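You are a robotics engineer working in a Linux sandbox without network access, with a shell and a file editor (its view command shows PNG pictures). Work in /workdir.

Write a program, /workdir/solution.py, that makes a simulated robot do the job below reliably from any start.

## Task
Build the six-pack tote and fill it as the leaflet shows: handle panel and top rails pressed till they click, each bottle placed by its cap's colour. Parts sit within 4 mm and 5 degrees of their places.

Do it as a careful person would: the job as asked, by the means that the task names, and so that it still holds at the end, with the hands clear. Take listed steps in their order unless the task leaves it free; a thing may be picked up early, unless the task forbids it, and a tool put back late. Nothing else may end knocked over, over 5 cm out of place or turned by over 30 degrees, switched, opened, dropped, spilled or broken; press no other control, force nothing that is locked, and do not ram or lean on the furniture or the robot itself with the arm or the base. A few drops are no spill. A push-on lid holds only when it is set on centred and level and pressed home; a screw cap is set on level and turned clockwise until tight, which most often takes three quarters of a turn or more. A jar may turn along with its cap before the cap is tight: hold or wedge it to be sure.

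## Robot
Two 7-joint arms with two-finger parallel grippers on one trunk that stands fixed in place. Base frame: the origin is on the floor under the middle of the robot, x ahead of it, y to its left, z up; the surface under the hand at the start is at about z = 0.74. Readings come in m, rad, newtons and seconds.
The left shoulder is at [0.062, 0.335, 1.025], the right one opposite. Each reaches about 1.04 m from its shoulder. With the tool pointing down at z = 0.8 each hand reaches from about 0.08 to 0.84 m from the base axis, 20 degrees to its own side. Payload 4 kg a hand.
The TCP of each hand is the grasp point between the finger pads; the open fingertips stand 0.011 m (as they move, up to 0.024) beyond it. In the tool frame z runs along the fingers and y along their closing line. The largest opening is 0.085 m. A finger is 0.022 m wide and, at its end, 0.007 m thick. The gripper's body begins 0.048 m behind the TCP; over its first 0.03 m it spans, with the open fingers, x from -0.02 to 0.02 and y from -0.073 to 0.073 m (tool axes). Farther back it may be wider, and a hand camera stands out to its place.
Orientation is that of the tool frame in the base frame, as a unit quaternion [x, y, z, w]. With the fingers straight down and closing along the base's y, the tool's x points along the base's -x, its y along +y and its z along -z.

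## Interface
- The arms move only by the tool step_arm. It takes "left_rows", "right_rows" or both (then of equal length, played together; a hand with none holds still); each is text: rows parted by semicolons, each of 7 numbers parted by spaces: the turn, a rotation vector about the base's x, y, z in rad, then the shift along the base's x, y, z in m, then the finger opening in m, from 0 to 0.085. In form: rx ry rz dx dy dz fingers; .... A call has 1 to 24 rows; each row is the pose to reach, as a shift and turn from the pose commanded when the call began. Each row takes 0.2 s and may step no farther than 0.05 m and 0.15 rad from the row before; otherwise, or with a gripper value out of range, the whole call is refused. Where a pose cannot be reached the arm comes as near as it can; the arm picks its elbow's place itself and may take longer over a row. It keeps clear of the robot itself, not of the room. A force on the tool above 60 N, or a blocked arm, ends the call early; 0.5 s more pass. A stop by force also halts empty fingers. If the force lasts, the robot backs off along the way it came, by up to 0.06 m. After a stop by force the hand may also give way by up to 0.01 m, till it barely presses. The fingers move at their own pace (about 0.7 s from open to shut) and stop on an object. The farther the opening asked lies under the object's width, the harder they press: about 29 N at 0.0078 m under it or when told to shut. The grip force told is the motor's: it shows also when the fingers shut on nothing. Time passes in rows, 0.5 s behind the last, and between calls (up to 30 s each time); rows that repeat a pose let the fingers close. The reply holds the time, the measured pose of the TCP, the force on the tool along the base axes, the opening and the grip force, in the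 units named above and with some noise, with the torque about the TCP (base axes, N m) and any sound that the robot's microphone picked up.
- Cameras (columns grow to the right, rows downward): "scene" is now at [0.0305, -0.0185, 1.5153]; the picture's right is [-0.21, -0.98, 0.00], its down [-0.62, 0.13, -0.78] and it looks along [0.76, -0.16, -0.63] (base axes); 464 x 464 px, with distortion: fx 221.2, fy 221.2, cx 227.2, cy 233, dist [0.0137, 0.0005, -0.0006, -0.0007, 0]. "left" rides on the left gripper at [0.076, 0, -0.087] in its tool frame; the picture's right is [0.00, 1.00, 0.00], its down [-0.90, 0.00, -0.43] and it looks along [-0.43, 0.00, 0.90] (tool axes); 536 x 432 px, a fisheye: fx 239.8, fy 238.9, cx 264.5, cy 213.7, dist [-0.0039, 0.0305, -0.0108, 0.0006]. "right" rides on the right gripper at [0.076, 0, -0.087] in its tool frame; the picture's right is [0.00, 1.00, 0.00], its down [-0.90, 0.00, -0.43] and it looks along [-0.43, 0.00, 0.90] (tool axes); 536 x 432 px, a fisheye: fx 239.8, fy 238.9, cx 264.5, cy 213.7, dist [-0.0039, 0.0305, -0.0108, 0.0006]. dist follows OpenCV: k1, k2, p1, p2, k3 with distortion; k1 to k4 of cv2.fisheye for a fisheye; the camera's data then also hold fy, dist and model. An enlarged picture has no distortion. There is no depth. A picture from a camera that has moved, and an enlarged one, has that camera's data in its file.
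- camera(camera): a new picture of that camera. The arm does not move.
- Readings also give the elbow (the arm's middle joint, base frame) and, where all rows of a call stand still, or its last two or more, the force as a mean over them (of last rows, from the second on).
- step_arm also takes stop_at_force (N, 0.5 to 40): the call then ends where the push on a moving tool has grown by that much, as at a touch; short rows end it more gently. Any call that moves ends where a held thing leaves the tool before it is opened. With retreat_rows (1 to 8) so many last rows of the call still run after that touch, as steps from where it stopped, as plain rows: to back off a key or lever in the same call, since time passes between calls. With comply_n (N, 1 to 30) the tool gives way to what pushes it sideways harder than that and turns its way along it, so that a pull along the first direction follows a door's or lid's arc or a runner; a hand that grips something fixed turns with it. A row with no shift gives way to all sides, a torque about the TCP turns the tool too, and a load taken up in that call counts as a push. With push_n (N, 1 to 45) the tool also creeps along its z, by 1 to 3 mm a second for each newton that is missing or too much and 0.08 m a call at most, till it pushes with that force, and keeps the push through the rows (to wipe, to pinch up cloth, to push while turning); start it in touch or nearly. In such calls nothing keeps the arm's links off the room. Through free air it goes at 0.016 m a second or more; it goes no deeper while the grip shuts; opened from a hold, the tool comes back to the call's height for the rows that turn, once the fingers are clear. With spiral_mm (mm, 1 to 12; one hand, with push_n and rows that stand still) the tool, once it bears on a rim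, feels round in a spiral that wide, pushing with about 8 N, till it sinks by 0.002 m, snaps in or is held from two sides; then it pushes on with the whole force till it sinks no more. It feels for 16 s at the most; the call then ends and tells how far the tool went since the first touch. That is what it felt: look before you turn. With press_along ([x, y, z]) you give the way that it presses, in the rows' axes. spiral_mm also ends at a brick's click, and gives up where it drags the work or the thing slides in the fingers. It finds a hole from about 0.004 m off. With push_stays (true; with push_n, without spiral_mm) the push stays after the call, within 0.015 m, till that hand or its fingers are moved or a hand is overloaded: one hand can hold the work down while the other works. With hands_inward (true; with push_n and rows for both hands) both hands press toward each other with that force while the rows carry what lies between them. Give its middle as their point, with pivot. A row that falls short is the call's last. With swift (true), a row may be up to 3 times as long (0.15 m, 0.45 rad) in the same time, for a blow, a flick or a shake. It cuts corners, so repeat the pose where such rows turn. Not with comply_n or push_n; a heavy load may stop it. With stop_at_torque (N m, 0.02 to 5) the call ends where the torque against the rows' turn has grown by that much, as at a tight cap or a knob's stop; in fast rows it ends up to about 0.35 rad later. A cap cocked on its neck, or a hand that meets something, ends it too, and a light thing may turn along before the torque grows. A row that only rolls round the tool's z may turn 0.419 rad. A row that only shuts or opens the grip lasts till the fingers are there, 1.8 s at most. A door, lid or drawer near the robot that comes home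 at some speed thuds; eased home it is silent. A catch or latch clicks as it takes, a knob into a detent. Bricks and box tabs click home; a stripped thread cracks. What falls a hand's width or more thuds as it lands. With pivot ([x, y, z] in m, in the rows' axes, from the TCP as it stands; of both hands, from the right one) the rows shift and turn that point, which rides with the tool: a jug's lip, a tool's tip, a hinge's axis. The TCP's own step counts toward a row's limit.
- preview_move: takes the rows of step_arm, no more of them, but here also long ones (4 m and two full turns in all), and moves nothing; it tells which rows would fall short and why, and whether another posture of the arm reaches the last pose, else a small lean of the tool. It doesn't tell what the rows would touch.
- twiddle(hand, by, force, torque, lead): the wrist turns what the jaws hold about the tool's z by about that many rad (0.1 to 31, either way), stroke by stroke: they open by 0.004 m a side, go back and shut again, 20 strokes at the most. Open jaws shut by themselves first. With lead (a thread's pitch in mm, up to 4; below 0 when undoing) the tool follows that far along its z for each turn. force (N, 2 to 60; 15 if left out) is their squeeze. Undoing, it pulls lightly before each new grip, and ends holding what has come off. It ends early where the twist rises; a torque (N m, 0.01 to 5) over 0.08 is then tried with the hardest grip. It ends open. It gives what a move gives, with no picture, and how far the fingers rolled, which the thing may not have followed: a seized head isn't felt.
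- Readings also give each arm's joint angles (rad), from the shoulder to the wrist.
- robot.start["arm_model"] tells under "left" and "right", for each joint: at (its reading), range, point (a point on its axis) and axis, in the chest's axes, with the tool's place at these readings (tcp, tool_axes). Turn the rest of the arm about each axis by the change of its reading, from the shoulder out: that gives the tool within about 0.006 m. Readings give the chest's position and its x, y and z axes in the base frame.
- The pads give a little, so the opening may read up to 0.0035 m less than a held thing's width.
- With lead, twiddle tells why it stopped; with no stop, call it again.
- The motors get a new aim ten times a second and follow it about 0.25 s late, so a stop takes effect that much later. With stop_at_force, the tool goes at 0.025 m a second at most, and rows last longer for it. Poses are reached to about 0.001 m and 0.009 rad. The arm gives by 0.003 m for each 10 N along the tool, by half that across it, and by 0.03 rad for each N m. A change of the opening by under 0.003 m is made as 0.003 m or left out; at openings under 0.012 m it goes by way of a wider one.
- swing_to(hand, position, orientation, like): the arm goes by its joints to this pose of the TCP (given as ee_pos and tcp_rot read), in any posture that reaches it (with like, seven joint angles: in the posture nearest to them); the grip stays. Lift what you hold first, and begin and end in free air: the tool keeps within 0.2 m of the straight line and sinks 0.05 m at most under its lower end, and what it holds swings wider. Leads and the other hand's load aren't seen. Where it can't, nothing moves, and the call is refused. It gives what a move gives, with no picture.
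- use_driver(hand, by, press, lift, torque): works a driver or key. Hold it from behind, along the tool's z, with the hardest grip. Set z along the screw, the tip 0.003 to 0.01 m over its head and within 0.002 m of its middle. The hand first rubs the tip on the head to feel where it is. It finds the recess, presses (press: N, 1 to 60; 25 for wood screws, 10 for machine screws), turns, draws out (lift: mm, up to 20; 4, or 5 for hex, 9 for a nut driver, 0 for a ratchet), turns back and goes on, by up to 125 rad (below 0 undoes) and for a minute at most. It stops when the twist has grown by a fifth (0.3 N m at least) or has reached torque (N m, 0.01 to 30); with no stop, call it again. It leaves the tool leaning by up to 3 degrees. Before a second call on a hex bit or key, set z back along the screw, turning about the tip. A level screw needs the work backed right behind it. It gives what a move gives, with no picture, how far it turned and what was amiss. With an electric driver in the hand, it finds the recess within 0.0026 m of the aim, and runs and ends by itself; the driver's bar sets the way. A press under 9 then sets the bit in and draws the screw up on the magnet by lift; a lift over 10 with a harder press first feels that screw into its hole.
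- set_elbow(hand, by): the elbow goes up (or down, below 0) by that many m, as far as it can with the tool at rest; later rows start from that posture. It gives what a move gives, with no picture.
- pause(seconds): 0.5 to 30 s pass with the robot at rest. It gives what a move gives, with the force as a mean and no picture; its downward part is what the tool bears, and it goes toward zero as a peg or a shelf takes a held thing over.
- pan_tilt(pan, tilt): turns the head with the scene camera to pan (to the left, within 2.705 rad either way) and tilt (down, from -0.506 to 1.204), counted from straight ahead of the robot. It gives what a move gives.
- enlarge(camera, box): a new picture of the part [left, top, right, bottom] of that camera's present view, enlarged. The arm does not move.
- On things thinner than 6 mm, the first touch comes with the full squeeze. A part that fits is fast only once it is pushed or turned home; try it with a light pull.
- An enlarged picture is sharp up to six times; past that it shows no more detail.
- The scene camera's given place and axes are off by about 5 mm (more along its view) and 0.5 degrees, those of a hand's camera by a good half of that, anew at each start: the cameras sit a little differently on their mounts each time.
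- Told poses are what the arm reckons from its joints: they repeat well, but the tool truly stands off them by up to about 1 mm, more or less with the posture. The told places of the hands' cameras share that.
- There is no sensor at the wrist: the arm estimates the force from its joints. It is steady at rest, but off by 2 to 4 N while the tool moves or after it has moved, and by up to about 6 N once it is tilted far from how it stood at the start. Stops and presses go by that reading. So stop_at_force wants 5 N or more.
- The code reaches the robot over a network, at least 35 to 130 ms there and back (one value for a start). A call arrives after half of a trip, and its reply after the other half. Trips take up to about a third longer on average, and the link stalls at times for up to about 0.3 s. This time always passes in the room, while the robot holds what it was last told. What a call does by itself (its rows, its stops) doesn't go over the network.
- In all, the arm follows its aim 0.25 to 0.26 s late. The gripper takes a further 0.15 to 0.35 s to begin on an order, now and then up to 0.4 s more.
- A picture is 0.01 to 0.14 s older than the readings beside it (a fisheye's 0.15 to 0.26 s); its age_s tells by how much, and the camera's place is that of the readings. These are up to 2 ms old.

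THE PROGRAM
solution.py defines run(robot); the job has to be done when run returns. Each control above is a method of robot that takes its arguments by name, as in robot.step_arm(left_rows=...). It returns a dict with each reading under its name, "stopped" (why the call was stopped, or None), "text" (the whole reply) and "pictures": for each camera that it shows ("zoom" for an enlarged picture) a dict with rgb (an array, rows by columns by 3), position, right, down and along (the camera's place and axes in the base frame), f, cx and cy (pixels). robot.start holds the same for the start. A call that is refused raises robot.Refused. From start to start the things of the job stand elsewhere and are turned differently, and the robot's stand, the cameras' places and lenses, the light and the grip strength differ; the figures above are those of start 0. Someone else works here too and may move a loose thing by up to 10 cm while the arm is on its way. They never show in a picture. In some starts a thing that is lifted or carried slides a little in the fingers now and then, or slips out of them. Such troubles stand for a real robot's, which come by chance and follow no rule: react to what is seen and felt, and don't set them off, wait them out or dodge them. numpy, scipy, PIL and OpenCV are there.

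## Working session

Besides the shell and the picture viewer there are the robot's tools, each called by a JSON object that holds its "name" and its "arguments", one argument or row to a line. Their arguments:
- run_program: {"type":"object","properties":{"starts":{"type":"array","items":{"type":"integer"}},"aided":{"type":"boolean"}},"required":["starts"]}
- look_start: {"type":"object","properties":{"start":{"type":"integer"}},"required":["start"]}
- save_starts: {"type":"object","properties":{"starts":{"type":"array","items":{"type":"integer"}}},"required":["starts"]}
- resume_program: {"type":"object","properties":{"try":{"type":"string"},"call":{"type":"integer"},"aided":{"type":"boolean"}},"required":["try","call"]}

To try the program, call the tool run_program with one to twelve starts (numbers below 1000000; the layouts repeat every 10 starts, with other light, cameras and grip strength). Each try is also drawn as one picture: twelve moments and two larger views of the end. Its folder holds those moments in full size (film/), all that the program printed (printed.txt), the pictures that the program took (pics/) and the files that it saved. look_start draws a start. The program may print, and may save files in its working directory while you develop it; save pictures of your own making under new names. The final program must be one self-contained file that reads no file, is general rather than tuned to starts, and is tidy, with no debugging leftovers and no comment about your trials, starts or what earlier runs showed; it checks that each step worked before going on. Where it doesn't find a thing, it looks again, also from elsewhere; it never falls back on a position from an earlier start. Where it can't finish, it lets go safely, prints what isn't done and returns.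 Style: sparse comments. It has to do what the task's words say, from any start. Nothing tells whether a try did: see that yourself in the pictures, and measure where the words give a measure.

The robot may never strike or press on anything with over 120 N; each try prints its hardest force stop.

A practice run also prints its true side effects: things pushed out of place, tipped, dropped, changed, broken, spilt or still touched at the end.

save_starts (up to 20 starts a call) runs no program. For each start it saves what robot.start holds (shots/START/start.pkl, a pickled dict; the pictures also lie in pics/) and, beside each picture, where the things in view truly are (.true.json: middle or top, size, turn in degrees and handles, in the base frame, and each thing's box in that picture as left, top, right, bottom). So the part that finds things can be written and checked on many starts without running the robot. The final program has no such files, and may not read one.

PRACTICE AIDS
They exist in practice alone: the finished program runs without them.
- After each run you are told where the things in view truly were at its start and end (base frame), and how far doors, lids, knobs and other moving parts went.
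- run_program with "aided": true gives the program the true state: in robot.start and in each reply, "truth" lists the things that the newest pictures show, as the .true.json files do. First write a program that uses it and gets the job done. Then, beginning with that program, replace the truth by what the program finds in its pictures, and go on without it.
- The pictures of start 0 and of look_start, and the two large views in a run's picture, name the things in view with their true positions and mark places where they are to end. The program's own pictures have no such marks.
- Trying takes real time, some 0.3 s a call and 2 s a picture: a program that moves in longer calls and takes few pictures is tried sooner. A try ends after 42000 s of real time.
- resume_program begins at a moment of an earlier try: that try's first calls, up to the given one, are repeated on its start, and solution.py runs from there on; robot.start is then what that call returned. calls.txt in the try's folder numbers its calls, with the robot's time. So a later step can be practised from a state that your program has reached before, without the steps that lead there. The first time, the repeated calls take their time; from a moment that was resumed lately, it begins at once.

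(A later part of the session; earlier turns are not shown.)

```bash
cd /workdir; cp src_v31/g_bench.py src/g_bench.py; cat src/a_geom.py src/f_plan.py
```

```text
"""Builds the six-pack tote shown on the leaflet and fills it with the six bottles."""
import math
from collections import namedtuple
from contextlib import suppress
from functools import cache, cached_property
from heapq import heappop, heappush, merge
from itertools import chain, count, islice, product

import cv2
import numpy as np
from numpy.linalg import inv
from scipy.optimize import least_squares
from scipy.spatial import ConvexHull
from scipy.spatial.transform import Rotation

MM = 0.001
DEG = np.pi / 180
UP = np.array([0.0, 0.0, 1.0])
HANDS = ("left", "right")


class Trouble(Exception):
    """A step did not work out."""


class Slipped(Trouble):
    def __init__(self, arm):
        super().__init__(f"the {arm.load.name} has slipped in the fingers")
        self.arm = arm


# ---------------------------------------------------------------- poses

def pose(p=(0, 0, 0), R=None):
    T = np.eye(4)
    T[:3, 3] = p
    if R is not None:
        T[:3, :3] = R
    return T


def about(axis, angle):
    c, s = math.cos(angle), math.sin(angle)
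    return np.array((((1, 0, 0), (0, c, -s), (0, s, c)), ((c, 0, s), (0, 1, 0), (-s, 0, c)), ((c, -s, 0), (s, c, 0), (0, 0, 1)))[axis])


def turn(axis, degrees):
    return about("xyz".index(axis), degrees * DEG)


def flat(x, y, z, yaw=0.0):
    return pose((x, y, z), turn("z", yaw))


def apply(T, points):
    return np.asarray(points) @ T[:3, :3].T + T[:3, 3]


def shifted(T, by):
    return pose(T[:3, 3] + by, T[:3, :3])


def tilted(T, point, degrees, axis="y"):
    """T turned about one of its own points."""
    return T @ pose(point, turn(axis, degrees)) @ pose(-np.asarray(point))


def levelled(T, point):
    """T turned about one of its own points till its y stands upright."""
    turning = Rotation.align_vectors([UP], [T[:3, 1] * math.copysign(1, T[2, 1])])[0].as_matrix()
    return pose(apply(T, point), turning @ T[:3, :3]) @ pose(-point)


def nudged(T, d):
    """T shifted by d[:3] and turned by d[3:] about its origin, in its own axes."""
    return T @ pose(d[:3], Rotation.from_rotvec(d[3:]).as_matrix())


def offset(A, B):
    """The nudge that takes A to B."""
    D = inv(A) @ B
    return np.r_[D[:3, 3], Rotation.from_matrix(D[:3, :3]).as_rotvec()]


def apart(A, B):
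    """Distance in mm and angle in degrees between two poses."""
    d = offset(A, B)
    return np.linalg.norm(d[:3]) / MM, np.linalg.norm(d[3:]) / DEG


def between(A, B, s):
    rot = Rotation.from_matrix(B[:3, :3] @ A[:3, :3].T).as_rotvec()
    return pose(A[:3, 3] + s * (B[:3, 3] - A[:3, 3]), Rotation.from_rotvec(s * rot).as_matrix() @ A[:3, :3])


def yaw_of(T):
    return np.arctan2(T[1, 0], T[0, 0]) / DEG


def wrap(degrees, period=360):
    return (degrees + period / 2) % period - period / 2


def unit(v):
    return v / (np.linalg.norm(v, axis=-1, keepdims=True) + 1e-12)


def pointing(heading, lean, roll=0.0):
    """Tool axes with the fingers leaning from straight down toward heading, camera on top."""
    return turn("z", heading) @ turn("y", -lean) @ np.diag([1.0, -1.0, -1.0]) @ turn("z", roll)


def spread(x, y, z, rx, ry, rz):
    """Standard deviations of a pose, given in mm and degrees."""
    return np.array([x * MM, y * MM, z * MM, rx * DEG, ry * DEG, rz * DEG])


# ---------------------------------------------------------------- the things of the job, grasps and routes

class Kind:
    """A sort of part: its thickness, the top edge by which it is taken, and how far over the floor it first meets the tote.

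    Spans are places (x, z, axis, width) where the fingers can also close across its edges.
    """

    def __init__(self, name, shape, thickness, top, half_edge, entry, spans=()):
        self.name, self.shape, self.spans = name, shape, spans
        self.thickness, self.top, self.half_edge, self.entry = (x * MM for x in (thickness, top, half_edge, entry))
        self.wide, self.loose = self.thickness + np.array((12, 6) if half_edge else (24, 14)) * MM


def across(places, z, width):
    return [(x, z, 2, width) for x in sorted({*places, *(-x for x in places)})]


SLAT_SPANS = across((0, 25, 50, 75, 95), SLAT_HEIGHT / 2, SLAT_HEIGHT)
END_PANEL = Kind("end panel", END, 12, WALL, 84, TONGUE, [(x, WALL + z, 0, 20) for x in (-TENON_AT, TENON_AT) for z in (12, 14)])
CROSS_DIVIDER = Kind("divider", DIVIDER, 6, 70, 60, TONGUE, across((62.5, 66), 35, 70))
HANDLE_PANEL = Kind("handle panel", HANDLE, 8, 205, 48, WALL, across((0, 14, 26), 194.5, 21) + [(0, -12.5, 0, 44)])
PLAIN = Kind("plain slat", PLAIN_SLAT, 6, SLAT_HEIGHT, 48, WALL, SLAT_SPANS)
NAMED = Kind("name slat", NAME_SLAT, 6, SLAT_HEIGHT, 48, WALL, SLAT_SPANS)
TOP_RAIL = Kind("top rail", RAIL, 18, RAIL_HEIGHT, 48, WALL + 12, across((0, 15, 58, 70), RAIL_HEIGHT / 2, RAIL_HEIGHT))
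BOTTLES = {c: Kind(c + "-capped bottle", bottle_shape(c), 29, BOTTLE_HEIGHT, 0, WALL + RAIL_HEIGHT) for c in CAPS}
ROOMY = 8 * MM
Plan = namedtuple("Plan", "cost arm grasp start goal widths")
PAD = np.array(list(product(np.linspace(-9, 9, 5), [0], np.linspace(-12, 22, 9)))) * MM


class Thing(Body):
    """Something on the table; base is the thing that it stands in, and seat its place in the tote.

    A held part is bound for a seat once its grip suits that. Origin and trace are its last pose and picture at rest.
    """

    def __init__(self, name, pieces, T, kind=None, base=None):
        super().__init__(pieces, T)
        self.name, self.kind, self.base = name, kind, base
        self.seat, self.bound, self.origin = None, None, self.T
        self.fallen, self.fitted, self.trace = False, False, ()

    @property
    def shape(self):
        return self.kind.shape if self.kind else self.pieces[0][0]

    @property
    def away(self):
        """How a hand comes to this thing."""
        return backed if self.fallen else raised

    @property
    def round(self):
        return self.kind in BOTTLES.values()


def part(kind, T, base=None):
    return Thing(kind.name, bottle_pieces(kind.shape.colour) if kind in BOTTLES.values() else kind.shape, T, kind, base)


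def together(things, doubt=None):
    """One body made of several, in the frame of the first."""
    back = inv(things[0].T)
    return Body([(shape, back @ T) for thing in things for shape, T in thing.placed()], things[0].T, doubt)


def put(things, T):
    """Moves things as one till the first is at T."""
    change = T @ inv(things[0].T)
    for thing in things:
        thing.T = change @ thing.T


def pieces_of(things):
    return [piece for thing in things for piece in thing.placed()]


@cache
def grasps(kind):
    """Tool poses on a part, in its frame, each with a cost for how poorly it holds."""
    if kind in BOTTLES.values():
        on_neck = [(lean, z, abs(lean - 48) / 60) for lean, z in ((60, 196), (50, 195), (42, 196), (35, 197), (28, 196))]
        on_cap = [(lean, 214, 3) for lean in (10, 25, 40, 50)]
        return [(pose((0, 0, z * MM), pointing(heading, lean)), cost)
                for heading, (lean, z, cost) in product(range(0, 360, 15), on_neck + on_cap)]
    found = []
    for heading, lean, along, depth in product((0, 180), (0, 7, 14, 21, 30, 40, 50), np.linspace(-1, 1, 13) * kind.half_edge,
                                               np.array([10, 14, 18, 26, 34]) * MM):
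        tips = (24 * np.cos(lean * DEG) + 11 * np.sin(lean * DEG)) * MM
        T = pose((along, 0, kind.top + tips - depth), pointing(heading, lean))
        hold = kind.shape.holds(apply(T, PAD)).mean()
        if hold > 0.1 and depth < 0.6 * kind.top + 3 * MM and gap(hand_at(T, kind.wide), [(kind.shape, np.eye(4))]) > 3 * MM:
            found.append((T, 1.1 - 2 * min(hold, 0.55) + 6 * abs(along) + lean / 250))
    return found


def by_neck(grasp):
    """Whether a bottle that slides in this grasp is caught by its cap."""
    return grasp[2, 3] < 0.2


@cache
def pinches(kind):
    """Tool poses all round a flat part, for when it has fallen, by the width between the fingers."""
    shape, found = kind.shape, {kind.thickness: []}
    middle = shape.skin[0].mean(0)

    def add(width, T, cost, room):
        if gap(hand_at(T, width + 12 * MM), [(shape, np.eye(4))]) > room:
            found.setdefault(width, []).append((T, cost + 4 * np.linalg.norm(apply(T, (0, 0, 0.015)) - middle)))

    for angle, roll, share, depth in product(range(0, 360, 20), (0, 180), np.linspace(0, 1, 7), (8 * MM, 13 * MM, 24 * MM)):
        R = turn("y", angle) @ pointing(0, 0, roll)
        x, _, z = (shape.wires @ R).T
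        aside = x.min() + 8 * MM + share * (np.ptp(x) - 16 * MM)
        T = pose(R @ (aside, 0, z[np.abs(x - aside) < 11 * MM].min(initial=1) + depth - 24 * MM), R)
        hold = shape.holds(apply(T, PAD)).mean()
        if hold > 0.15:
            add(kind.thickness, T, 1.1 - 2 * min(hold, 0.55), 3 * MM)
    for (x, z, axis, width), face, lean, roll in product(kind.spans, (-1, 1), (0, -10, 10, -22, 22, -35, 35), (0, 180)):
        closing, inward = np.eye(3)[axis], face * np.eye(3)[1]
        R = np.array([np.cross(closing, inward), closing, inward]).T @ turn("y", lean) @ turn("z", roll)
        tip = np.array([x, 0, z]) * MM + inward * (kind.thickness / 2 - (1.4 + 11 * abs(np.sin(lean * DEG))) * MM)
        area = min(shape.holds(apply(pose(tip, R), np.array(list(product(range(-10, 11), [side * (width / 2 - 1.5)], np.arange(-12, 0) + 0.5))) * MM)).sum()
                   for side in (-1, 1))
        if area > 22:
            add(width * MM, backed(pose(tip, R), fingertip(width) * MM), 0.3 + 25 / area + abs(lean) / 100, 0.5 * MM)
    return found


def backed(T, distance):
    return shifted(T, -distance * T[:3, 2])


def raised(T, distance):
    return shifted(T, distance * UP)


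class Stage:
    """The poses, each with a cost, that a thing may have at one end of a move, and what stands round them.

    The hand comes and goes as away tells. Without swivels, the arm's reach is not asked. Heavy things are taken with a short lever.
    """

    def __init__(self, poses, obstacles, widths, rise, swivels=(0,), away=raised, least=1.2 * MM, heavy=False):
        self.poses, self.obstacles, self.widths, self.rise, self.swivels = poses, obstacles, widths, rise, swivels
        self.away, self.least, self.heavy, self.known = away, least, heavy, {}

    def reachable(self, arm, grasp):
        if not self.swivels:
            yield from self.poses
        for (T, cost), swivel in product(self.poses, self.swivels):
            slack = arm.slack(T @ grasp, swivel)
            slack = min(slack, arm.slack(self.away(T @ grasp, self.rise), swivel)) if slack > 0 else 0
            if slack > 0:
                cost += swivel / 100 + (self.heavy and 2500 * max(arm.stretch(T @ grasp) - 0.62, 0) ** 2)
                beyond = max(-arm.side * (T[1, 3] + 0.1) - 0.1, 0)
                yield T, cost + 1.5 * max(1 - slack / 0.04, 0) ** 2 + abs(arm.twist(T @ grasp)) / 300 + 4 * beyond

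    def room(self, T, grasp):
        key = id(T), id(grasp)
            room = ROOMY
            for width, distance in zip(self.widths + self.widths[:1] * 2, (0, 0, 0.02, 0.045)):
                room = gap(hand_at(self.away(T @ grasp, distance), width), self.obstacles, room) if room > 0 else room
            self.known[key] = room, T, grasp
        return self.known[key][0]


def anywhere(obstacles=(), widths=(0,), least=0):
    """A stage in the thing's own frame."""
    return Stage([(np.eye(4), 0)], obstacles, list(widths), 0, (), backed, least)


def plans(arms, holds, first, last):
    """Arms, grasps, starts and goals for a move, the cheapest first."""
    tick, stages = count(), (last, first)
    heap = sorted((cost, next(tick), 0, arm, grasp, ()) for arm, (grasp, cost) in product(arms, holds))
    budget = len(first.known) + len(last.known) + 1200
    while heap and len(first.known) + len(last.known) < budget:
        cost, _, done, arm, grasp, poses = heappop(heap)
        if done == 4:
            yield Plan(cost, arm, grasp, *poses[::-1], first.widths)
        elif done < 2:
            for T, extra in stages[done].reachable(arm, grasp):
                heappush(heap, (cost + extra, next(tick), done + 1, arm, grasp, poses + (T,)))
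        else:
            room = stages[done - 2].room(poses[done - 2], grasp)
            if stages[done - 2].swivels and room > 0:
                room = arm.elbow_room(poses[done - 2] @ grasp, stages[done - 2].obstacles, room)
            if room > stages[done - 2].least:
                heappush(heap, (cost + 2 * (1 - room / ROOMY) ** 2 - 0.55, next(tick), done + 1, arm, grasp, poses))


def route(arm, goal, obstacles):
    """Poses by which an arm gets to a goal with room for its hand and its load, which stays low; None if there is no way."""
    plenty, tier = (0.016, 0.012) if arm.load else (0.02, 0.04)
    sags = [] if not arm.load else [0, 0.012] if arm.load.round else [0]

    def room(T):
        load = [piece for sag in sags for piece in arm.load.placed(raised(T @ arm.hold, -sag))]
        return arm.elbow_room(T, obstacles, gap(hand_at(T, max(arm.opening, arm.width)) + load, obstacles, plenty))

    def spare(stops, floor):
        least = plenty
        legs = [arm.way(A, B, np.linspace(0, 1, int(arm.length(A, B) / 0.02) + 2)[1:]) for A, B in zip(stops, stops[1:])]
        poses = [T for leg in legs for T in leg]
        if min(slack(T) for T in poses) < reach:
            return -1
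        for i in np.random.default_rng(0).permutation(len(poses)):
            T = poses[i]
            allowed = min(tight + 0.1 * np.linalg.norm((T - end)[:2, 3]) for tight, end in ends)
            least = min(least, room(T) + max(plenty - allowed, 0))
            if least <= floor:
                break
        return least

    def over(T, height, pull):
        T = pose((*T[:2, 3], max(height, T[2, 3])), T[:3, :3])
        for _ in range(15):
            if arm.posture(T)[0] < LONGEST - 0.005:
                break
            T = shifted(T, 0.01 * pull)
        return T

    def slack(T):
        return max(arm.slack(T, swivel) for swivel in swivels)

    def hug(stops):
        """The same way, with its rise put off for as long as that saves height."""
        ground, A, B = stops[:3]
        poses, best, most = arm.way(A, B, np.linspace(0, 1, int(arm.length(A, B) / 0.015) + 2)), [A], 0.08
        for drop in np.arange((A - ground)[2, 3], 0.025, -tier):
            lower = [raised(T, -drop) for T in poses]
            free = next((i for i, T in enumerate(lower) if room(T) < 0.85 * plenty or slack(T) < reach), len(poses)) - 1
            if free * drop > most:
                best, most = [lower[0], lower[free], poses[free]], free * drop
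        return [ground] + best + stops[2:]

    def at_height(height):
        """Straight ways and bent ones; a load may also turn early or late, and does not swerve toward the table's edge."""
        for pull in (0, -30 * arm.side, 30 * arm.side):
            A, B = (over(T, height, turn("z", pull) @ (-1, 0, 0)) for T in (start, goal))
            yield [A, B, goal]
            middle = (A + B)[:2, 3] / 2
            places = [middle + (ahead, 0) for ahead in (-0.08, 0.08)]
            if arm.load:
                places = [np.maximum(place, (min(A[0, 3], B[0, 3]), -1)) for place in [middle] + places] + [(A[0, 3], B[1, 3]), (B[0, 3], A[1, 3])]
            for T, place in product(arm.way(A, B, (0.5, 0, 1) if arm.load else [0.5]), places) if not pull else ():
                yield [A, over(pose((*place, (A + B)[2, 3] / 2), T[:3, :3]), height, -np.eye(3)[0]), B, goal]

    def by_joints():
        """Ways on which the wrist's joints turn evenly, for where a straight one would leave their range."""
        rng = np.random.default_rng(0)
        for lift in np.linspace(0, 0.3, 60):
            swivel = max(swivels)
            a, b = (np.r_[arm.wrist(T), arm.posture(T, swivel)[2][4:]] for T in (start, goal))
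            a, b, c, d = a, *(q + np.r_[lift * (UP - rng.random() * unit(q[:3] - arm.shoulder)), 0, 0, 0] for q in (a, b)), b
            middle = (b + c) / 2 + lift * rng.normal(size=6) * (0.3, 0.3, 0.1, 1, 1, 1)
            steps = [q for p, r in zip((a, b, middle, c), (b, middle, c, d))
                     for q in np.linspace(p, r, int(np.abs(r - p) @ (5, 5, 5, 1.5, 1.5, 0.7)) + 2)[1:]]
            yield [arm.tool(q[:3], *q[3:], swivel) for q in steps[:-1]] + [goal]

    def by_chance():
        """Ways found by growing a tree of free legs from each end, toward ever higher places picked by chance."""
        rng, trees = np.random.default_rng(0), ([[start]], [[goal]])
        for most in np.linspace(0.1, 0.35, 700):
            share = np.clip(rng.uniform(-0.15, 1.15), 0, 1)
            T = arm.way(start, goal, [share])[0]
            if 0 < share < 1:
                T[:2, 3] += rng.normal(size=2) * 0.07
                T[0, 3] = max(T[0, 3], min(start[0, 3], goal[0, 3]) - 0.02)
                T[:3, :3] = arm.way(start, goal, [np.clip(share + rng.normal() / 3, 0, 1)])[0][:3, :3]
            T = over(T, T[2, 3] + most * rng.random(), -np.eye(3)[0])
            nearest = [sorted(tree, key=lambda way: np.abs(way[-1] - T).sum(0) @ (0.1, 0.1, 0.1, 1))[:2] for tree in trees]
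            legs = [next(([way + [T]] for way in ways if free([way[-1], T])), []) for ways in nearest]
            for tree, leg in zip(trees, legs):
                tree += leg
            if all(legs):
                stops = legs[0][0] + legs[1][0][-2::-1]
                for i in range(len(stops) - 2, 0, -1):
                    if free([stops[i - 1], stops[i + 1]]):
                        del stops[i]
                yield stops[1:]

    def free(stops):
        return spare(stops, 0.6 * plenty) > 0.6 * plenty

    def tidy(stops):
        return [B for A, B in zip([start] + stops, stops) if B is goal or max(apart(A, B)) > 1]

    start = arm.aim
    swivels = {0, arm.swivel(start), arm.swivel(goal)}
    reach = min(0, slack(start), slack(goal)) - 4 * MM
    ends = [(room(T), T) for T in (start, goal)]
    if ends[1][0] < -2 * MM:
        return None
    ways = chain([[goal]], *map(at_height, min(start[2, 3], goal[2, 3]) + np.arange(0, 0.45, tier)))
    best, most = None, 0.002
    for stops in ways:
        least = spare([start] + tidy(stops), most)
        if least > most:
            best, most = stops, least
            if least > 0.85 * plenty:
                break
    if not best:
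        return next((tidy(stops) for stops in chain(by_joints(), by_chance()) if free([start] + tidy(stops))), None)
    if arm.load and len(best) > 2:
        lower = hug(hug([start] + best)[::-1])[::-1][1:]
        if spare([start] + tidy(lower), 0.9 * most) > 0.9 * most:
            best = lower
    return tidy(best)


def midair(holds, load, obstacles, level, eye):
    """A cost and a pose in the air at which two arms, each given with its grasp, reach a part that the first does not hide; or None."""
    middle = np.mean([grasp[:3, 3] for _, grasp in holds], 0)

    def at(R, place):
        return pose(place, R) @ pose(-middle)

    def ease(T):
        return min(arm.slack(backed(T @ grasp, distance)) for arm, grasp in holds for distance in (0, 0.07))

    turns = Rotation.random(3000, random_state=0).as_matrix()
    for _, grasp in holds:
        tilts = (turns @ grasp[:3, :3])[:, 2]
        turns = turns[(tilts[:, 2] < -0.05) & (np.abs(tilts[:, 1]) < 0.85)]
    turns = sorted(turns, key=lambda R: -ease(at(R, (0.6, 0, level + 0.2))))[:12]
    options = [(3 * height - 25 * min(ease(T), 0.045) + 3 * abs(x - 0.66), T)
               for R, x, y, height in product(turns, (0.54, 0.6, 0.66, 0.72), (-0.2, -0.1, 0, 0.1), (0.12, 0.18, 0.24, 0.3))
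               for T in [at(R, (x, y, level + height))] if ease(T) > 0.01]
    for cost, T in sorted(options, key=lambda option: option[0])[:150]:
        a, b = (arm.pieces(T @ grasp) for arm, grasp in holds)
        if (hidden(eye, apply(T, load.shape.wires[::3]), a, 5 * MM).mean() < 0.65
                and gap(a + b + load.placed(T), obstacles) > 0.025 and min(gap(a[2:], b), gap(a, b[2:])) > 0.01):
            return cost + 1, T
```

```bash
cd /workdir; cat src/g_bench.py
```

```text
# ---------------------------------------------------------------- knowing where things are

ON_TABLE = spread(5, 5, 0.5, 0.1, 0.1, 3)
IN_RACK = spread(3, 0.7, 0.4, 0.6, 0.2, 0.4)
ANYHOW = spread(5, 5, 5, 4, 4, 4)
CAMERA_DOUBT = spread(0.6, 0.6, 0.8, 0.12, 0.12, 0.12)


def merit(body):
    """How well a fit explains the pictures."""
    return body.seen * (body.support - 0.45)


def lengthwise(T):
    """Guesses along a part, as its long edges match also where it is off that way."""
    return [T @ pose((x * MM, 0, 0)) for x in (0, -8, 8, -16, 16, -24, 24)]


class Bench:
    def __init__(self, robot):
        self.robot = robot
        self.arms = {name: Arm(robot, name) for name in HANDS}
        self.eyes = Eyes(robot, self.arms)
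        self.things, self.lost, self.height = [], [], 0.74
        self.rng = np.random.default_rng(0)

    def family(self, thing):
        root = thing.base or thing
        return [root] + [t for t in self.things if t.base is root]

    def around(self, *but):
        """The table and everything on it or held over it, but for these things."""
        return pieces_of(t for t in self.things if t not in but) + [(self.table, flat(0, 0, self.height - 5 * MM))]

    def other(self, arm):
        return next(a for a in self.arms.values() if a is not arm)

    def on_table(self, points, margin):
        return np.array([cv2.pointPolygonTest(self.rim, (float(p[0]), float(p[1])), True) > margin for p in points])

    def travel(self, arm, goal, speed=0.04):
        other = self.other(arm)
        if arm.swivel(goal) and not arm.load and not arm.swivel(arm.aim):
            self.park(other)
            self.park(arm)
            arm.swing(pose((*goal[:2, 3], self.height + 0.34), goal[:3, :3]), OUTWARD)
        stops = route(arm, goal, self.around(arm.load) + other.pieces())
        if not stops and not other.resting:
            self.travel(other, other.rest)
            stops = route(arm, goal, self.around(arm.load) + other.pieces())
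        if not stops:
            raise Trouble(f"the {arm.name} arm has no free way")
        for stop in stops:
            stopped = arm.move(stop, speed=speed)
            if not stopped and not arm.arrived:
                note("missed", arm.name, apart(arm.T, stop), stop, arm.q)
                stopped = arm.send([stop] * 3)
            if stopped or not arm.arrived:
                arm.aim = arm.T
                raise Trouble(f"the {arm.name} arm did not arrive: {stopped}")
            arm.raise_elbow()

    def park(self, arm):
        if not arm.resting:
            try:
                self.travel(arm, arm.rest)
            except Trouble:
                self.withdraw(arm)
        if arm.wound:
            arm.swing(arm.rest)

    def withdraw(self, arm):
        """Lifts a hand that has no straight way back well over everything, and swings it to rest."""
        arm.move(shifted(arm.aim, 0.03 * UP), speed=0.01, stop_at_force=10)
        for _ in range(8):
            if arm.T[2, 3] < self.height + 0.36:
                arm.move(shifted(arm.aim, (-0.01 * (arm.T[0, 3] > 0.6), 0, 0.05)), speed=0.02, stop_at_force=10)
        arm.swing(arm.rest)

    def park_free(self):
        for arm in self.arms.values():
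            if not arm.load:
                self.park(arm)

    def peer(self, arm, point, heading, lean, distance):
        """Points a hand's camera at a place, from as near to this direction as the arm has room for."""
        T = backed(pose(point, pointing(heading, lean)), distance)
        while arm.posture(T)[0] > LONGEST - 0.02:
            T = shifted(T, -0.01 * unit((arm.wrist(T) - arm.shoulder) * (1, 1, 0)))
        while gap(hand_at(T, WIDE), self.around(), 0.04) < 0.035:
            T = shifted(T, (-0.005, 0, 0.01))
        self.travel(arm, T)

    def find_table(self):
        view = self.eyes.look("scene")
        places = grid(np.array([0.8, 0]), 0.96, 0.012)
        points = np.c_[places, np.full(len(places), self.height)][np.abs(places[:, 0] - 0.8) < 0.5]
        self.eyes.balance(view, points)
        pixels = view.project(points)
        rgb = view.colours(pixels)
        blue = (view.likeness(rgb, "table") > 0.5) & (rgb[:, 0] < 230) & view.inside(pixels)
        mask = cv2.morphologyEx(blue.reshape(-1, 161).astype(np.uint8), cv2.MORPH_OPEN, np.ones((3, 3)))
        count, labels, stats, _ = cv2.connectedComponentsWithStats(cv2.dilate(mask, np.ones((5, 5))))
        if count < 2:
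            raise Trouble("the table is not in view")
        self.outline(points[(labels * mask).ravel() == 1 + stats[1:, cv2.CC_STAT_AREA].argmax()])
        self.top = points[self.on_table(points, 0.01)]

    def outline(self, points):
        """Lays the table's rim round points of its top; the slab itself reaches a little farther."""
        middle, size, angle = cv2.minAreaRect(points[:, :2].astype(np.float32))
        self.rim, slab = (cv2.boxPoints((middle, np.add(size, more), angle)) for more in (0, 0.012))
        self.table = Shape("table").solid([(*corner / MM, z) for corner in slab for z in (-40, 0)])

    def overview(self):
        corners = apply(flat(0, 0, self.height), self.table.hull)
        return self.eyes.look("scene", np.vstack([corners, corners + 0.15 * UP]))

    def seek(self, things, view, places, others):
        """Searches a view for things that move as one; tells how well they match."""
        body = Body(LEAFLET_FOOT, things[0].T) if things[0].pieces is LEAFLET else together(things)
        period = 1 if things[0].round else 360 if len(things) > 1 else 84 if body.pieces is LEAFLET_FOOT else 180
        yaws = yaw_of(body.T) + np.arange(-period / 2, period / 2, 6) + (period == 1) / 2
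        match = search(body, view, places, yaws, others)
        put(things, body.T)
        return match

    def measure(self, things, views, doubt=ON_TABLE, reach=(6, 2, 1.2)):
        """Fits things that move as one; tells what share of their edges is found."""
        def fitted(T, view_doubt=None):
            body = Body(together(things).pieces, T, doubt * (1, 1, 1, 1, 1, 0.001) if things[0].round else doubt)
            return fit(views, [body], self.around(*things), reach, view_doubt if len(views) > 1 else None)[0]

        body = fitted(things[0].T, CAMERA_DOUBT)
        if body.support < 0.85 and things[0].kind and not things[0].round and not things[0].fallen:
            other = max(map(fitted, lengthwise(things[0].T)), key=merit)
            if other.support > body.support + 0.1 and merit(other) > merit(body):
                note("LENGTHWISE", things[0].name, body.support, other.support, offset(things[0].T, other.T) / spread(1, 1, 1, 1, 1, 1))
                body = fitted(other.T, CAMERA_DOUBT)
        if body.support > 0.4:
            put(things, body.T)
        return body.support * (body.seen > 15)

    def locate(self, thing):
        """Finds a thing afresh with the scene camera, near where it last was."""
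        things = self.family(thing)
        corners = together(things).corners()
        view = self.eyes.look("scene", corners, 0.04)
        before = things[0].T
        best = self.measure(things, [view], reach=(12, 4, 1.5)), things[0].T
        if best[0] < 0.75:
            places = grid(before[:3, 3], 0.132, 0.012)
            view = self.eyes.look("scene", corners, 0.14)
            if self.seek(things, view, places[self.on_table(places, 0)], self.around(*things)[:-1]) > 0.3:
                support = self.measure(things, [self.eyes.look("scene", together(things).corners(), 0.02)])
                best = max(best, (support, things[0].T), key=lambda pair: pair[0])
        if best[0] < 0.8:
            note("located", things[0].name, best[0], best[1])
        put(things, best[1] if best[0] > 0.55 else before)
        return best[0] > 0.55

    def viewpoints(self):
        """Views of the table: from the head, then from each free hand."""
        yield self.overview()
        x, y, z = self.top.mean(0)
        for arm in self.arms.values():
            for aside, heading in ((0.4, 0), (0.1, -30)) if not arm.load else ():
                self.travel(arm, pose((x - 0.18, y + aside * arm.side, z + 0.4), pointing(heading * arm.side, 45)))
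                yield self.eyes.look(arm.name)
            self.park_free()

    def hunt(self, things):
        """Searches the whole table for things that move as one."""
        before = things[0].T
        for view in self.viewpoints():
            if self.seek(things, view, self.taken(view), self.around(*things)[:-1]) > 0.3:
                if self.measure(things, [self.eyes.look(view.camera, together(things).corners(), 0.03)], reach=(12, 4, 1.5)) > 0.6:
                    note("hunted", things[0].name, view.camera, things[0].T)
                    return True
        put(things, before)
        return False

    def taken(self, view):
        """The places on the table where a view shows something else than its top."""
        pixels = view.project(self.top)
        return self.top[(view.likeness(view.colours(pixels), "table") < 0.5) & view.inside(pixels), :2]

    def find(self, thing):
        self.park_free()
        if not (self.locate(thing) or self.hunt(self.family(thing))):
            raise Trouble(f"the {thing.name} is not to be seen")

    def match(self, thing, views, guesses, least=25):
        """Fits a part from several guesses of its pose and takes the best; tells what share of its edges is found."""
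        def best_of(poses):
            bodies = [Body(thing.placed(inv(middle)), T, ANYHOW * (1, 1, 1, 1, 1, 0.001 if thing.round else 1)) for T in poses]
            marks = [merit(fit(views, [body], self.around(thing), (10, 3, 1.2))[0]) for body in bodies]
            note("marks", np.sort(np.round(marks))[::-1][:5], np.argmax(marks))
            return next(body for body, mark in zip(bodies, marks) if mark >= max(marks) - 0.04 * abs(max(marks)))

        middle = pose(thing.shape.ball[0])
        best = best_of([T @ middle for T in guesses])
        if best.support < 0.85 and not thing.round:
            best = best_of(lengthwise(best.T))
        note("match", thing.name, best.support, best.seen, best.T)
        if best.support > 0.55 and best.seen > least:
            thing.T = best.T @ inv(middle)
            return best.support
        return 0

    def settle(self, thing, views):
        """Takes a part that is found nearly flat on a level top to lie exactly on it."""
        T = levelled(thing.T, thing.shape.ball[0])
        points = apply(T, (thing.shape.skin[0] - thing.shape.ball[0]) * (0.9, 0, 0.85) + thing.shape.ball[0])
        depths = Relief(self.around(thing), self.height).rise(points[:, None]) + thing.shape.hull[:, 1].max()
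        if abs(thing.T[2, 1]) > 0.998 and abs(depths.max()) < 4 * MM and np.median(depths) > depths.max() - MM and not thing.round:
            thing.T = raised(T, depths.max())
            self.measure([thing], views, spread(2, 0.2, 2, 0.1, 1, 0.1), (2, 1.2))

    def read_name(self, slat, views):
        """Turns the pose of a name slat over if its lettering, whose small letters lie below the middle, is upside down."""
        upright = 0
        for view in views:
            eye = apply(inv(slat.T), view.T[:3, 3])
            rows = apply(slat.T, np.array([[(x, 3 * np.sign(eye[1]), 16 + side * z) for x in range(-60, 61, 2) for z in (4.5, 6)]
                                           for side in (-1, 1)]) * MM)
            shown = np.all([view.inside(view.project(row)) & ~hidden(view.T[:3, 3], row, self.around(slat) + view.blockers, MM)
                            for row in rows], 0)
            low, high = (view.colours(view.project(rows))[..., 0] * shown).sum(1) + 300
            upright += (low - high) / (low + high) * max(abs(unit(eye)[1]) - 0.3, 0)
        note("lettering", upright)
        if upright < -0.03:
            slat.T = tilted(slat.T, slat.shape.ball[0], 180)

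    def lose(self, thing):
        thing.base = thing.seat = thing.bound = None
        thing.fallen, thing.fitted = True, False
        self.things.remove(thing)
        self.lost.append(thing)

    def track(self, thing):
        """Finds how a part has come to rest after a fall."""
        shape, known, overview, fell_at = thing.shape, self.around(), self.overview(), thing.T
        relief, views = Relief(known, self.height), []
        likely = [thing.origin] + landings(shape, fell_at, relief)
        for heading, lean, trace in ((45, 22, thing.trace), (0, 40, thing.trace), (90, 15, ())):
            clues = [Clues(overview, shape.colour, known, *trace)] + [Clues(view, shape.colour, known) for view in views]
            guess = rummage(shape, clues, relief, self.rng, likely)[:1]
            spot = apply(guess[0] if guess and coverage(shape, clues, guess) > 4e-4 else fell_at, shape.ball[0])
            spot[2] = min(spot[2], self.height + 0.06)
            box = spot + np.array(list(product((-0.13, 0.13), (-0.13, 0.13), (-0.03, 0.06))))
            fresh = [self.eyes.look("scene", box)]
            for arm in self.arms.values():
                with suppress(Trouble):
                    self.peer(arm, spot, -heading * arm.side, lean, 0.22)
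                    fresh.append(self.eyes.look(arm.name, box))
                self.park(arm)
            clues += [Clues(view, shape.colour, known) for view in fresh]
            views += fresh
            guesses = [T @ flip for T in rummage(shape, clues, relief, self.rng, likely) for flip in shape.unlike]
            support = self.match(thing, views, likely + guesses, 80)
            if support > 0.8 or support > 0.65 and coverage(shape, clues, [thing.T]) > 8e-4:
                self.match(thing, views, [thing.T @ flip for flip in shape.unlike])
                self.settle(thing, views)
                note("TRACKED", thing.name, thing.T, coverage(shape, clues, [thing.T]) * 1e4)
                thing.T = max((thing.T @ flip for flip in shape.flips[0]), key=lambda T: T[2, 2])
                if thing.kind is NAMED:
                    self.read_name(thing, views)
                if (thing.kind is TOP_RAIL or thing.round) and thing.T[2, 2] > 0.995 and thing.T[2, 3] < self.height + 4 * MM:
                    thing.T, thing.fallen = flat(*thing.T[:2, 3], self.height, yaw_of(thing.T)), False
                self.lost.remove(thing)
                return self.things.append(thing)
            thing.T = fell_at
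        raise Trouble(f"the {thing.name} is not to be seen")

    def review(self):
        """Looks whether the things still stand where they did, and finds those that do not."""
        self.park_free()
        if self.lost:
            self.locate(self.floor)
            tote = self.family(self.floor)
            view = self.eyes.look("scene", together(tote).corners())
            locked = any(thing.kind is HANDLE_PANEL and thing.fitted for thing in tote)
            for thing in () if locked else tote[1:]:
                body = Body(thing.pieces, thing.T, spread(1.5, 1.5, 1, 1, 1, 1))
                fit([view], [body], self.around(thing), (4, 1.5), spacing=4)
                note("still", thing.name, body.support, body.seen)
                if body.support < 0.3 and body.seen > 60:
                    self.lose(thing)
        view = self.overview()
        for thing in self.at_rest():
            if not thing.base:
                things = self.family(thing)
                body = together(things, ON_TABLE * 0.3)
                fit([view], [body], self.around(*things), (2,), spacing=3)
                if body.support < 0.72 and body.seen > 25:
                    if not self.locate(thing) and thing.kind and body.support < 0.4:
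                        self.lose(thing)
                    if thing in self.lost or apart(thing.origin, thing.T)[0] > 5:
                        note("MOVED", thing.name, thing in self.lost, body.support, thing.origin, thing.T)
        for thing in self.lost[:]:
            self.track(thing)
        for thing in self.at_rest():
            thing.origin, thing.trace = thing.T, (view, thing.placed())

    def at_rest(self):
        return [t for t in self.things if not t.fallen and all(t is not arm.load for arm in self.arms.values())]

    def read_cap(self, bottle):
        rim = apply(bottle.T, [about(2, a) @ (r * MM, 0, z * MM) for a in np.arange(16) * np.pi / 8 for r, z in ((9, 228), (14, 226))])
        view = self.eyes.look("scene", rim)
        r, g, b = np.log(view.colours(view.project(rim)) / view.white + 4).mean(0)
        hues = {"yellow": (r + g) / 2 - b, "red": 1.3 * (r - g), "blue": b - r}
        bottle.kind = BOTTLES[max(hues, key=hues.get)]
        if bottle.name != bottle.kind.name or sorted(hues.values())[1] > 0.7 * max(hues.values()):
            note("CAP", bottle.name, hues)
        bottle.name, bottle.pieces = bottle.kind.name, bottle_pieces(bottle.shape.colour)

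    def survey(self):
        self.things = []
        for arm in self.arms.values():
            arm.send([shifted(arm.aim, s * ((0.42, 0.3 * arm.side, 1.15) - arm.aim[:3, 3])) for s in np.linspace(0, 1, 15)[1:]])
            arm.swing(arm.rest)
        self.find_table()
        x, y, z = self.top.mean(0) - self.eyes.place("scene")[:3, 3]
        self.robot.pan_tilt(pan=np.arctan2(y, x), tilt=np.arctan2(-z, np.hypot(x, y)))
        self.find_table()

        def rack(name, shape, kinds, pitch, foot):
            base = Thing(name, shape, level)
            return [base] + [part(kind, level @ flat(0, (i - (len(kinds) - 1) / 2) * pitch, foot, 0), base)
                             for i, kind in enumerate(kinds)]

        level = flat(*self.top.mean(0))
        self.floor = Thing("floor", FLOOR, shifted(level, FLOOR_HEIGHT * MM * UP))
        self.leaflet = Thing("leaflet", LEAFLET, level)
        groups = [rack("panel rack", PANEL_RACK, [CROSS_DIVIDER] * 2 + [END_PANEL] * 2 + [HANDLE_PANEL], 0.038, 0.018),
                  rack("slat rack", SLAT_RACK, [PLAIN] * 2 + [NAMED] * 2 + [PLAIN] * 2, 0.034, 0.006), [self.floor], [self.leaflet]]
        groups += [[part(kind, level)] for kind in 2 * list(BOTTLES.values()) + 2 * [TOP_RAIL]]
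        view = self.overview()
        for things in groups:
            if self.seek(things, view, self.taken(view), pieces_of(self.things)) < 0.3 and not self.hunt(things):
                raise Trouble(f"a {things[0].name} is not to be seen")
            self.things += things
        for things in groups:
            if things[0] is not self.leaflet and self.measure(things, [view], reach=(12, 4, 1.5)) < 0.65 and not self.hunt(things):
                raise Trouble(f"a {things[0].name} is not to be seen")
        self.floor.T = self.floor.T @ flat(0, 0, 0, wrap(yaw_of(self.floor.T), 180) - yaw_of(self.floor.T))
        self.calibrate()
        for thing, *_ in groups:
            self.find(thing)
            if thing.round:
                self.read_cap(thing)

    def calibrate(self):
        """Looks at the floor from several sides to learn how the cameras sit on their mounts."""
        sightings = []

        def sight(view):
            self.eyes.balance(view, self.top)
            body = Body(FLOOR, self.floor.T, spread(10, 10, 8, 1, 1, 2))
            fit([view], [body], self.around(self.floor), (20, 6, 2, 1.2))
            if body.support > 0.6 and body.seen > 40:
                sightings.append((view, body))

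        sight(self.eyes.look("scene", self.floor.corners(), 0.03))
        seen_from = self.eyes.place("scene")
        for arm in self.arms.values():
            for heading, lean, height in ((20 * arm.side - 20, 45, 0.14), (-95 * arm.side, 25, 0.17), (-20 * arm.side, 10, 0.17)):
                self.peer(arm, self.floor.T[:3, 3], heading, lean, height)
                sight(self.eyes.look(arm.name))
            self.park(arm)
        if any(sum(view.camera == name for view, _ in sightings) < 2 for name in HANDS):
            raise Trouble("the hand cameras do not find the floor")
        T = self.eyes.calibrate(sightings, self.floor.T)
        self.height = T[2, 3] - FLOOR_HEIGHT * MM
        change = self.eyes.place("scene") @ inv(seen_from)
        for thing in self.things:
            if not thing.base:
                to = change @ thing.T
                put(self.family(thing), flat(*to[:2, 3], self.height, yaw_of(to)))
        self.outline(apply(change, np.c_[self.rim, np.full(4, self.height)]))
        self.floor.T = flat(*T[:3, 3], yaw_of(T))
        note("calibrated", self.floor.T, *[np.r_[m[:3] / MM, m[3:] / DEG] for m in self.eyes.mount.values()])

    def read_leaflet(self):
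        """The cap colours of the plan from above, far row first, each row from the left."""
        for _ in range(3):
            spots = apply(self.leaflet.T @ LEANING, [(x * MM, 0, z * MM) for z in (61.6, 30.2) for x in (-97.5, -125.7, -154)])
            view = self.eyes.look("scene", spots, 0.04)
            maps = np.dstack([cv2.GaussianBlur(view.likeness(view.image, c), (0, 0), 2) for c in CAPS])
            shifts = grid(np.zeros(2), 30, 2)
            marks = view.colours(view.project(spots) + shifts[:, None], maps)
            marks = marks[marks.max(2).sum(1).argmax()]
            colours = [CAPS[i] for i in marks.argmax(1)]
            note("leaflet", colours, marks.max(1))
            if marks.max(1).min() > 0.3 and sorted(colours) == sorted(2 * CAPS):
                return colours
            self.locate(self.leaflet)
        raise Trouble("the leaflet cannot be read")
```

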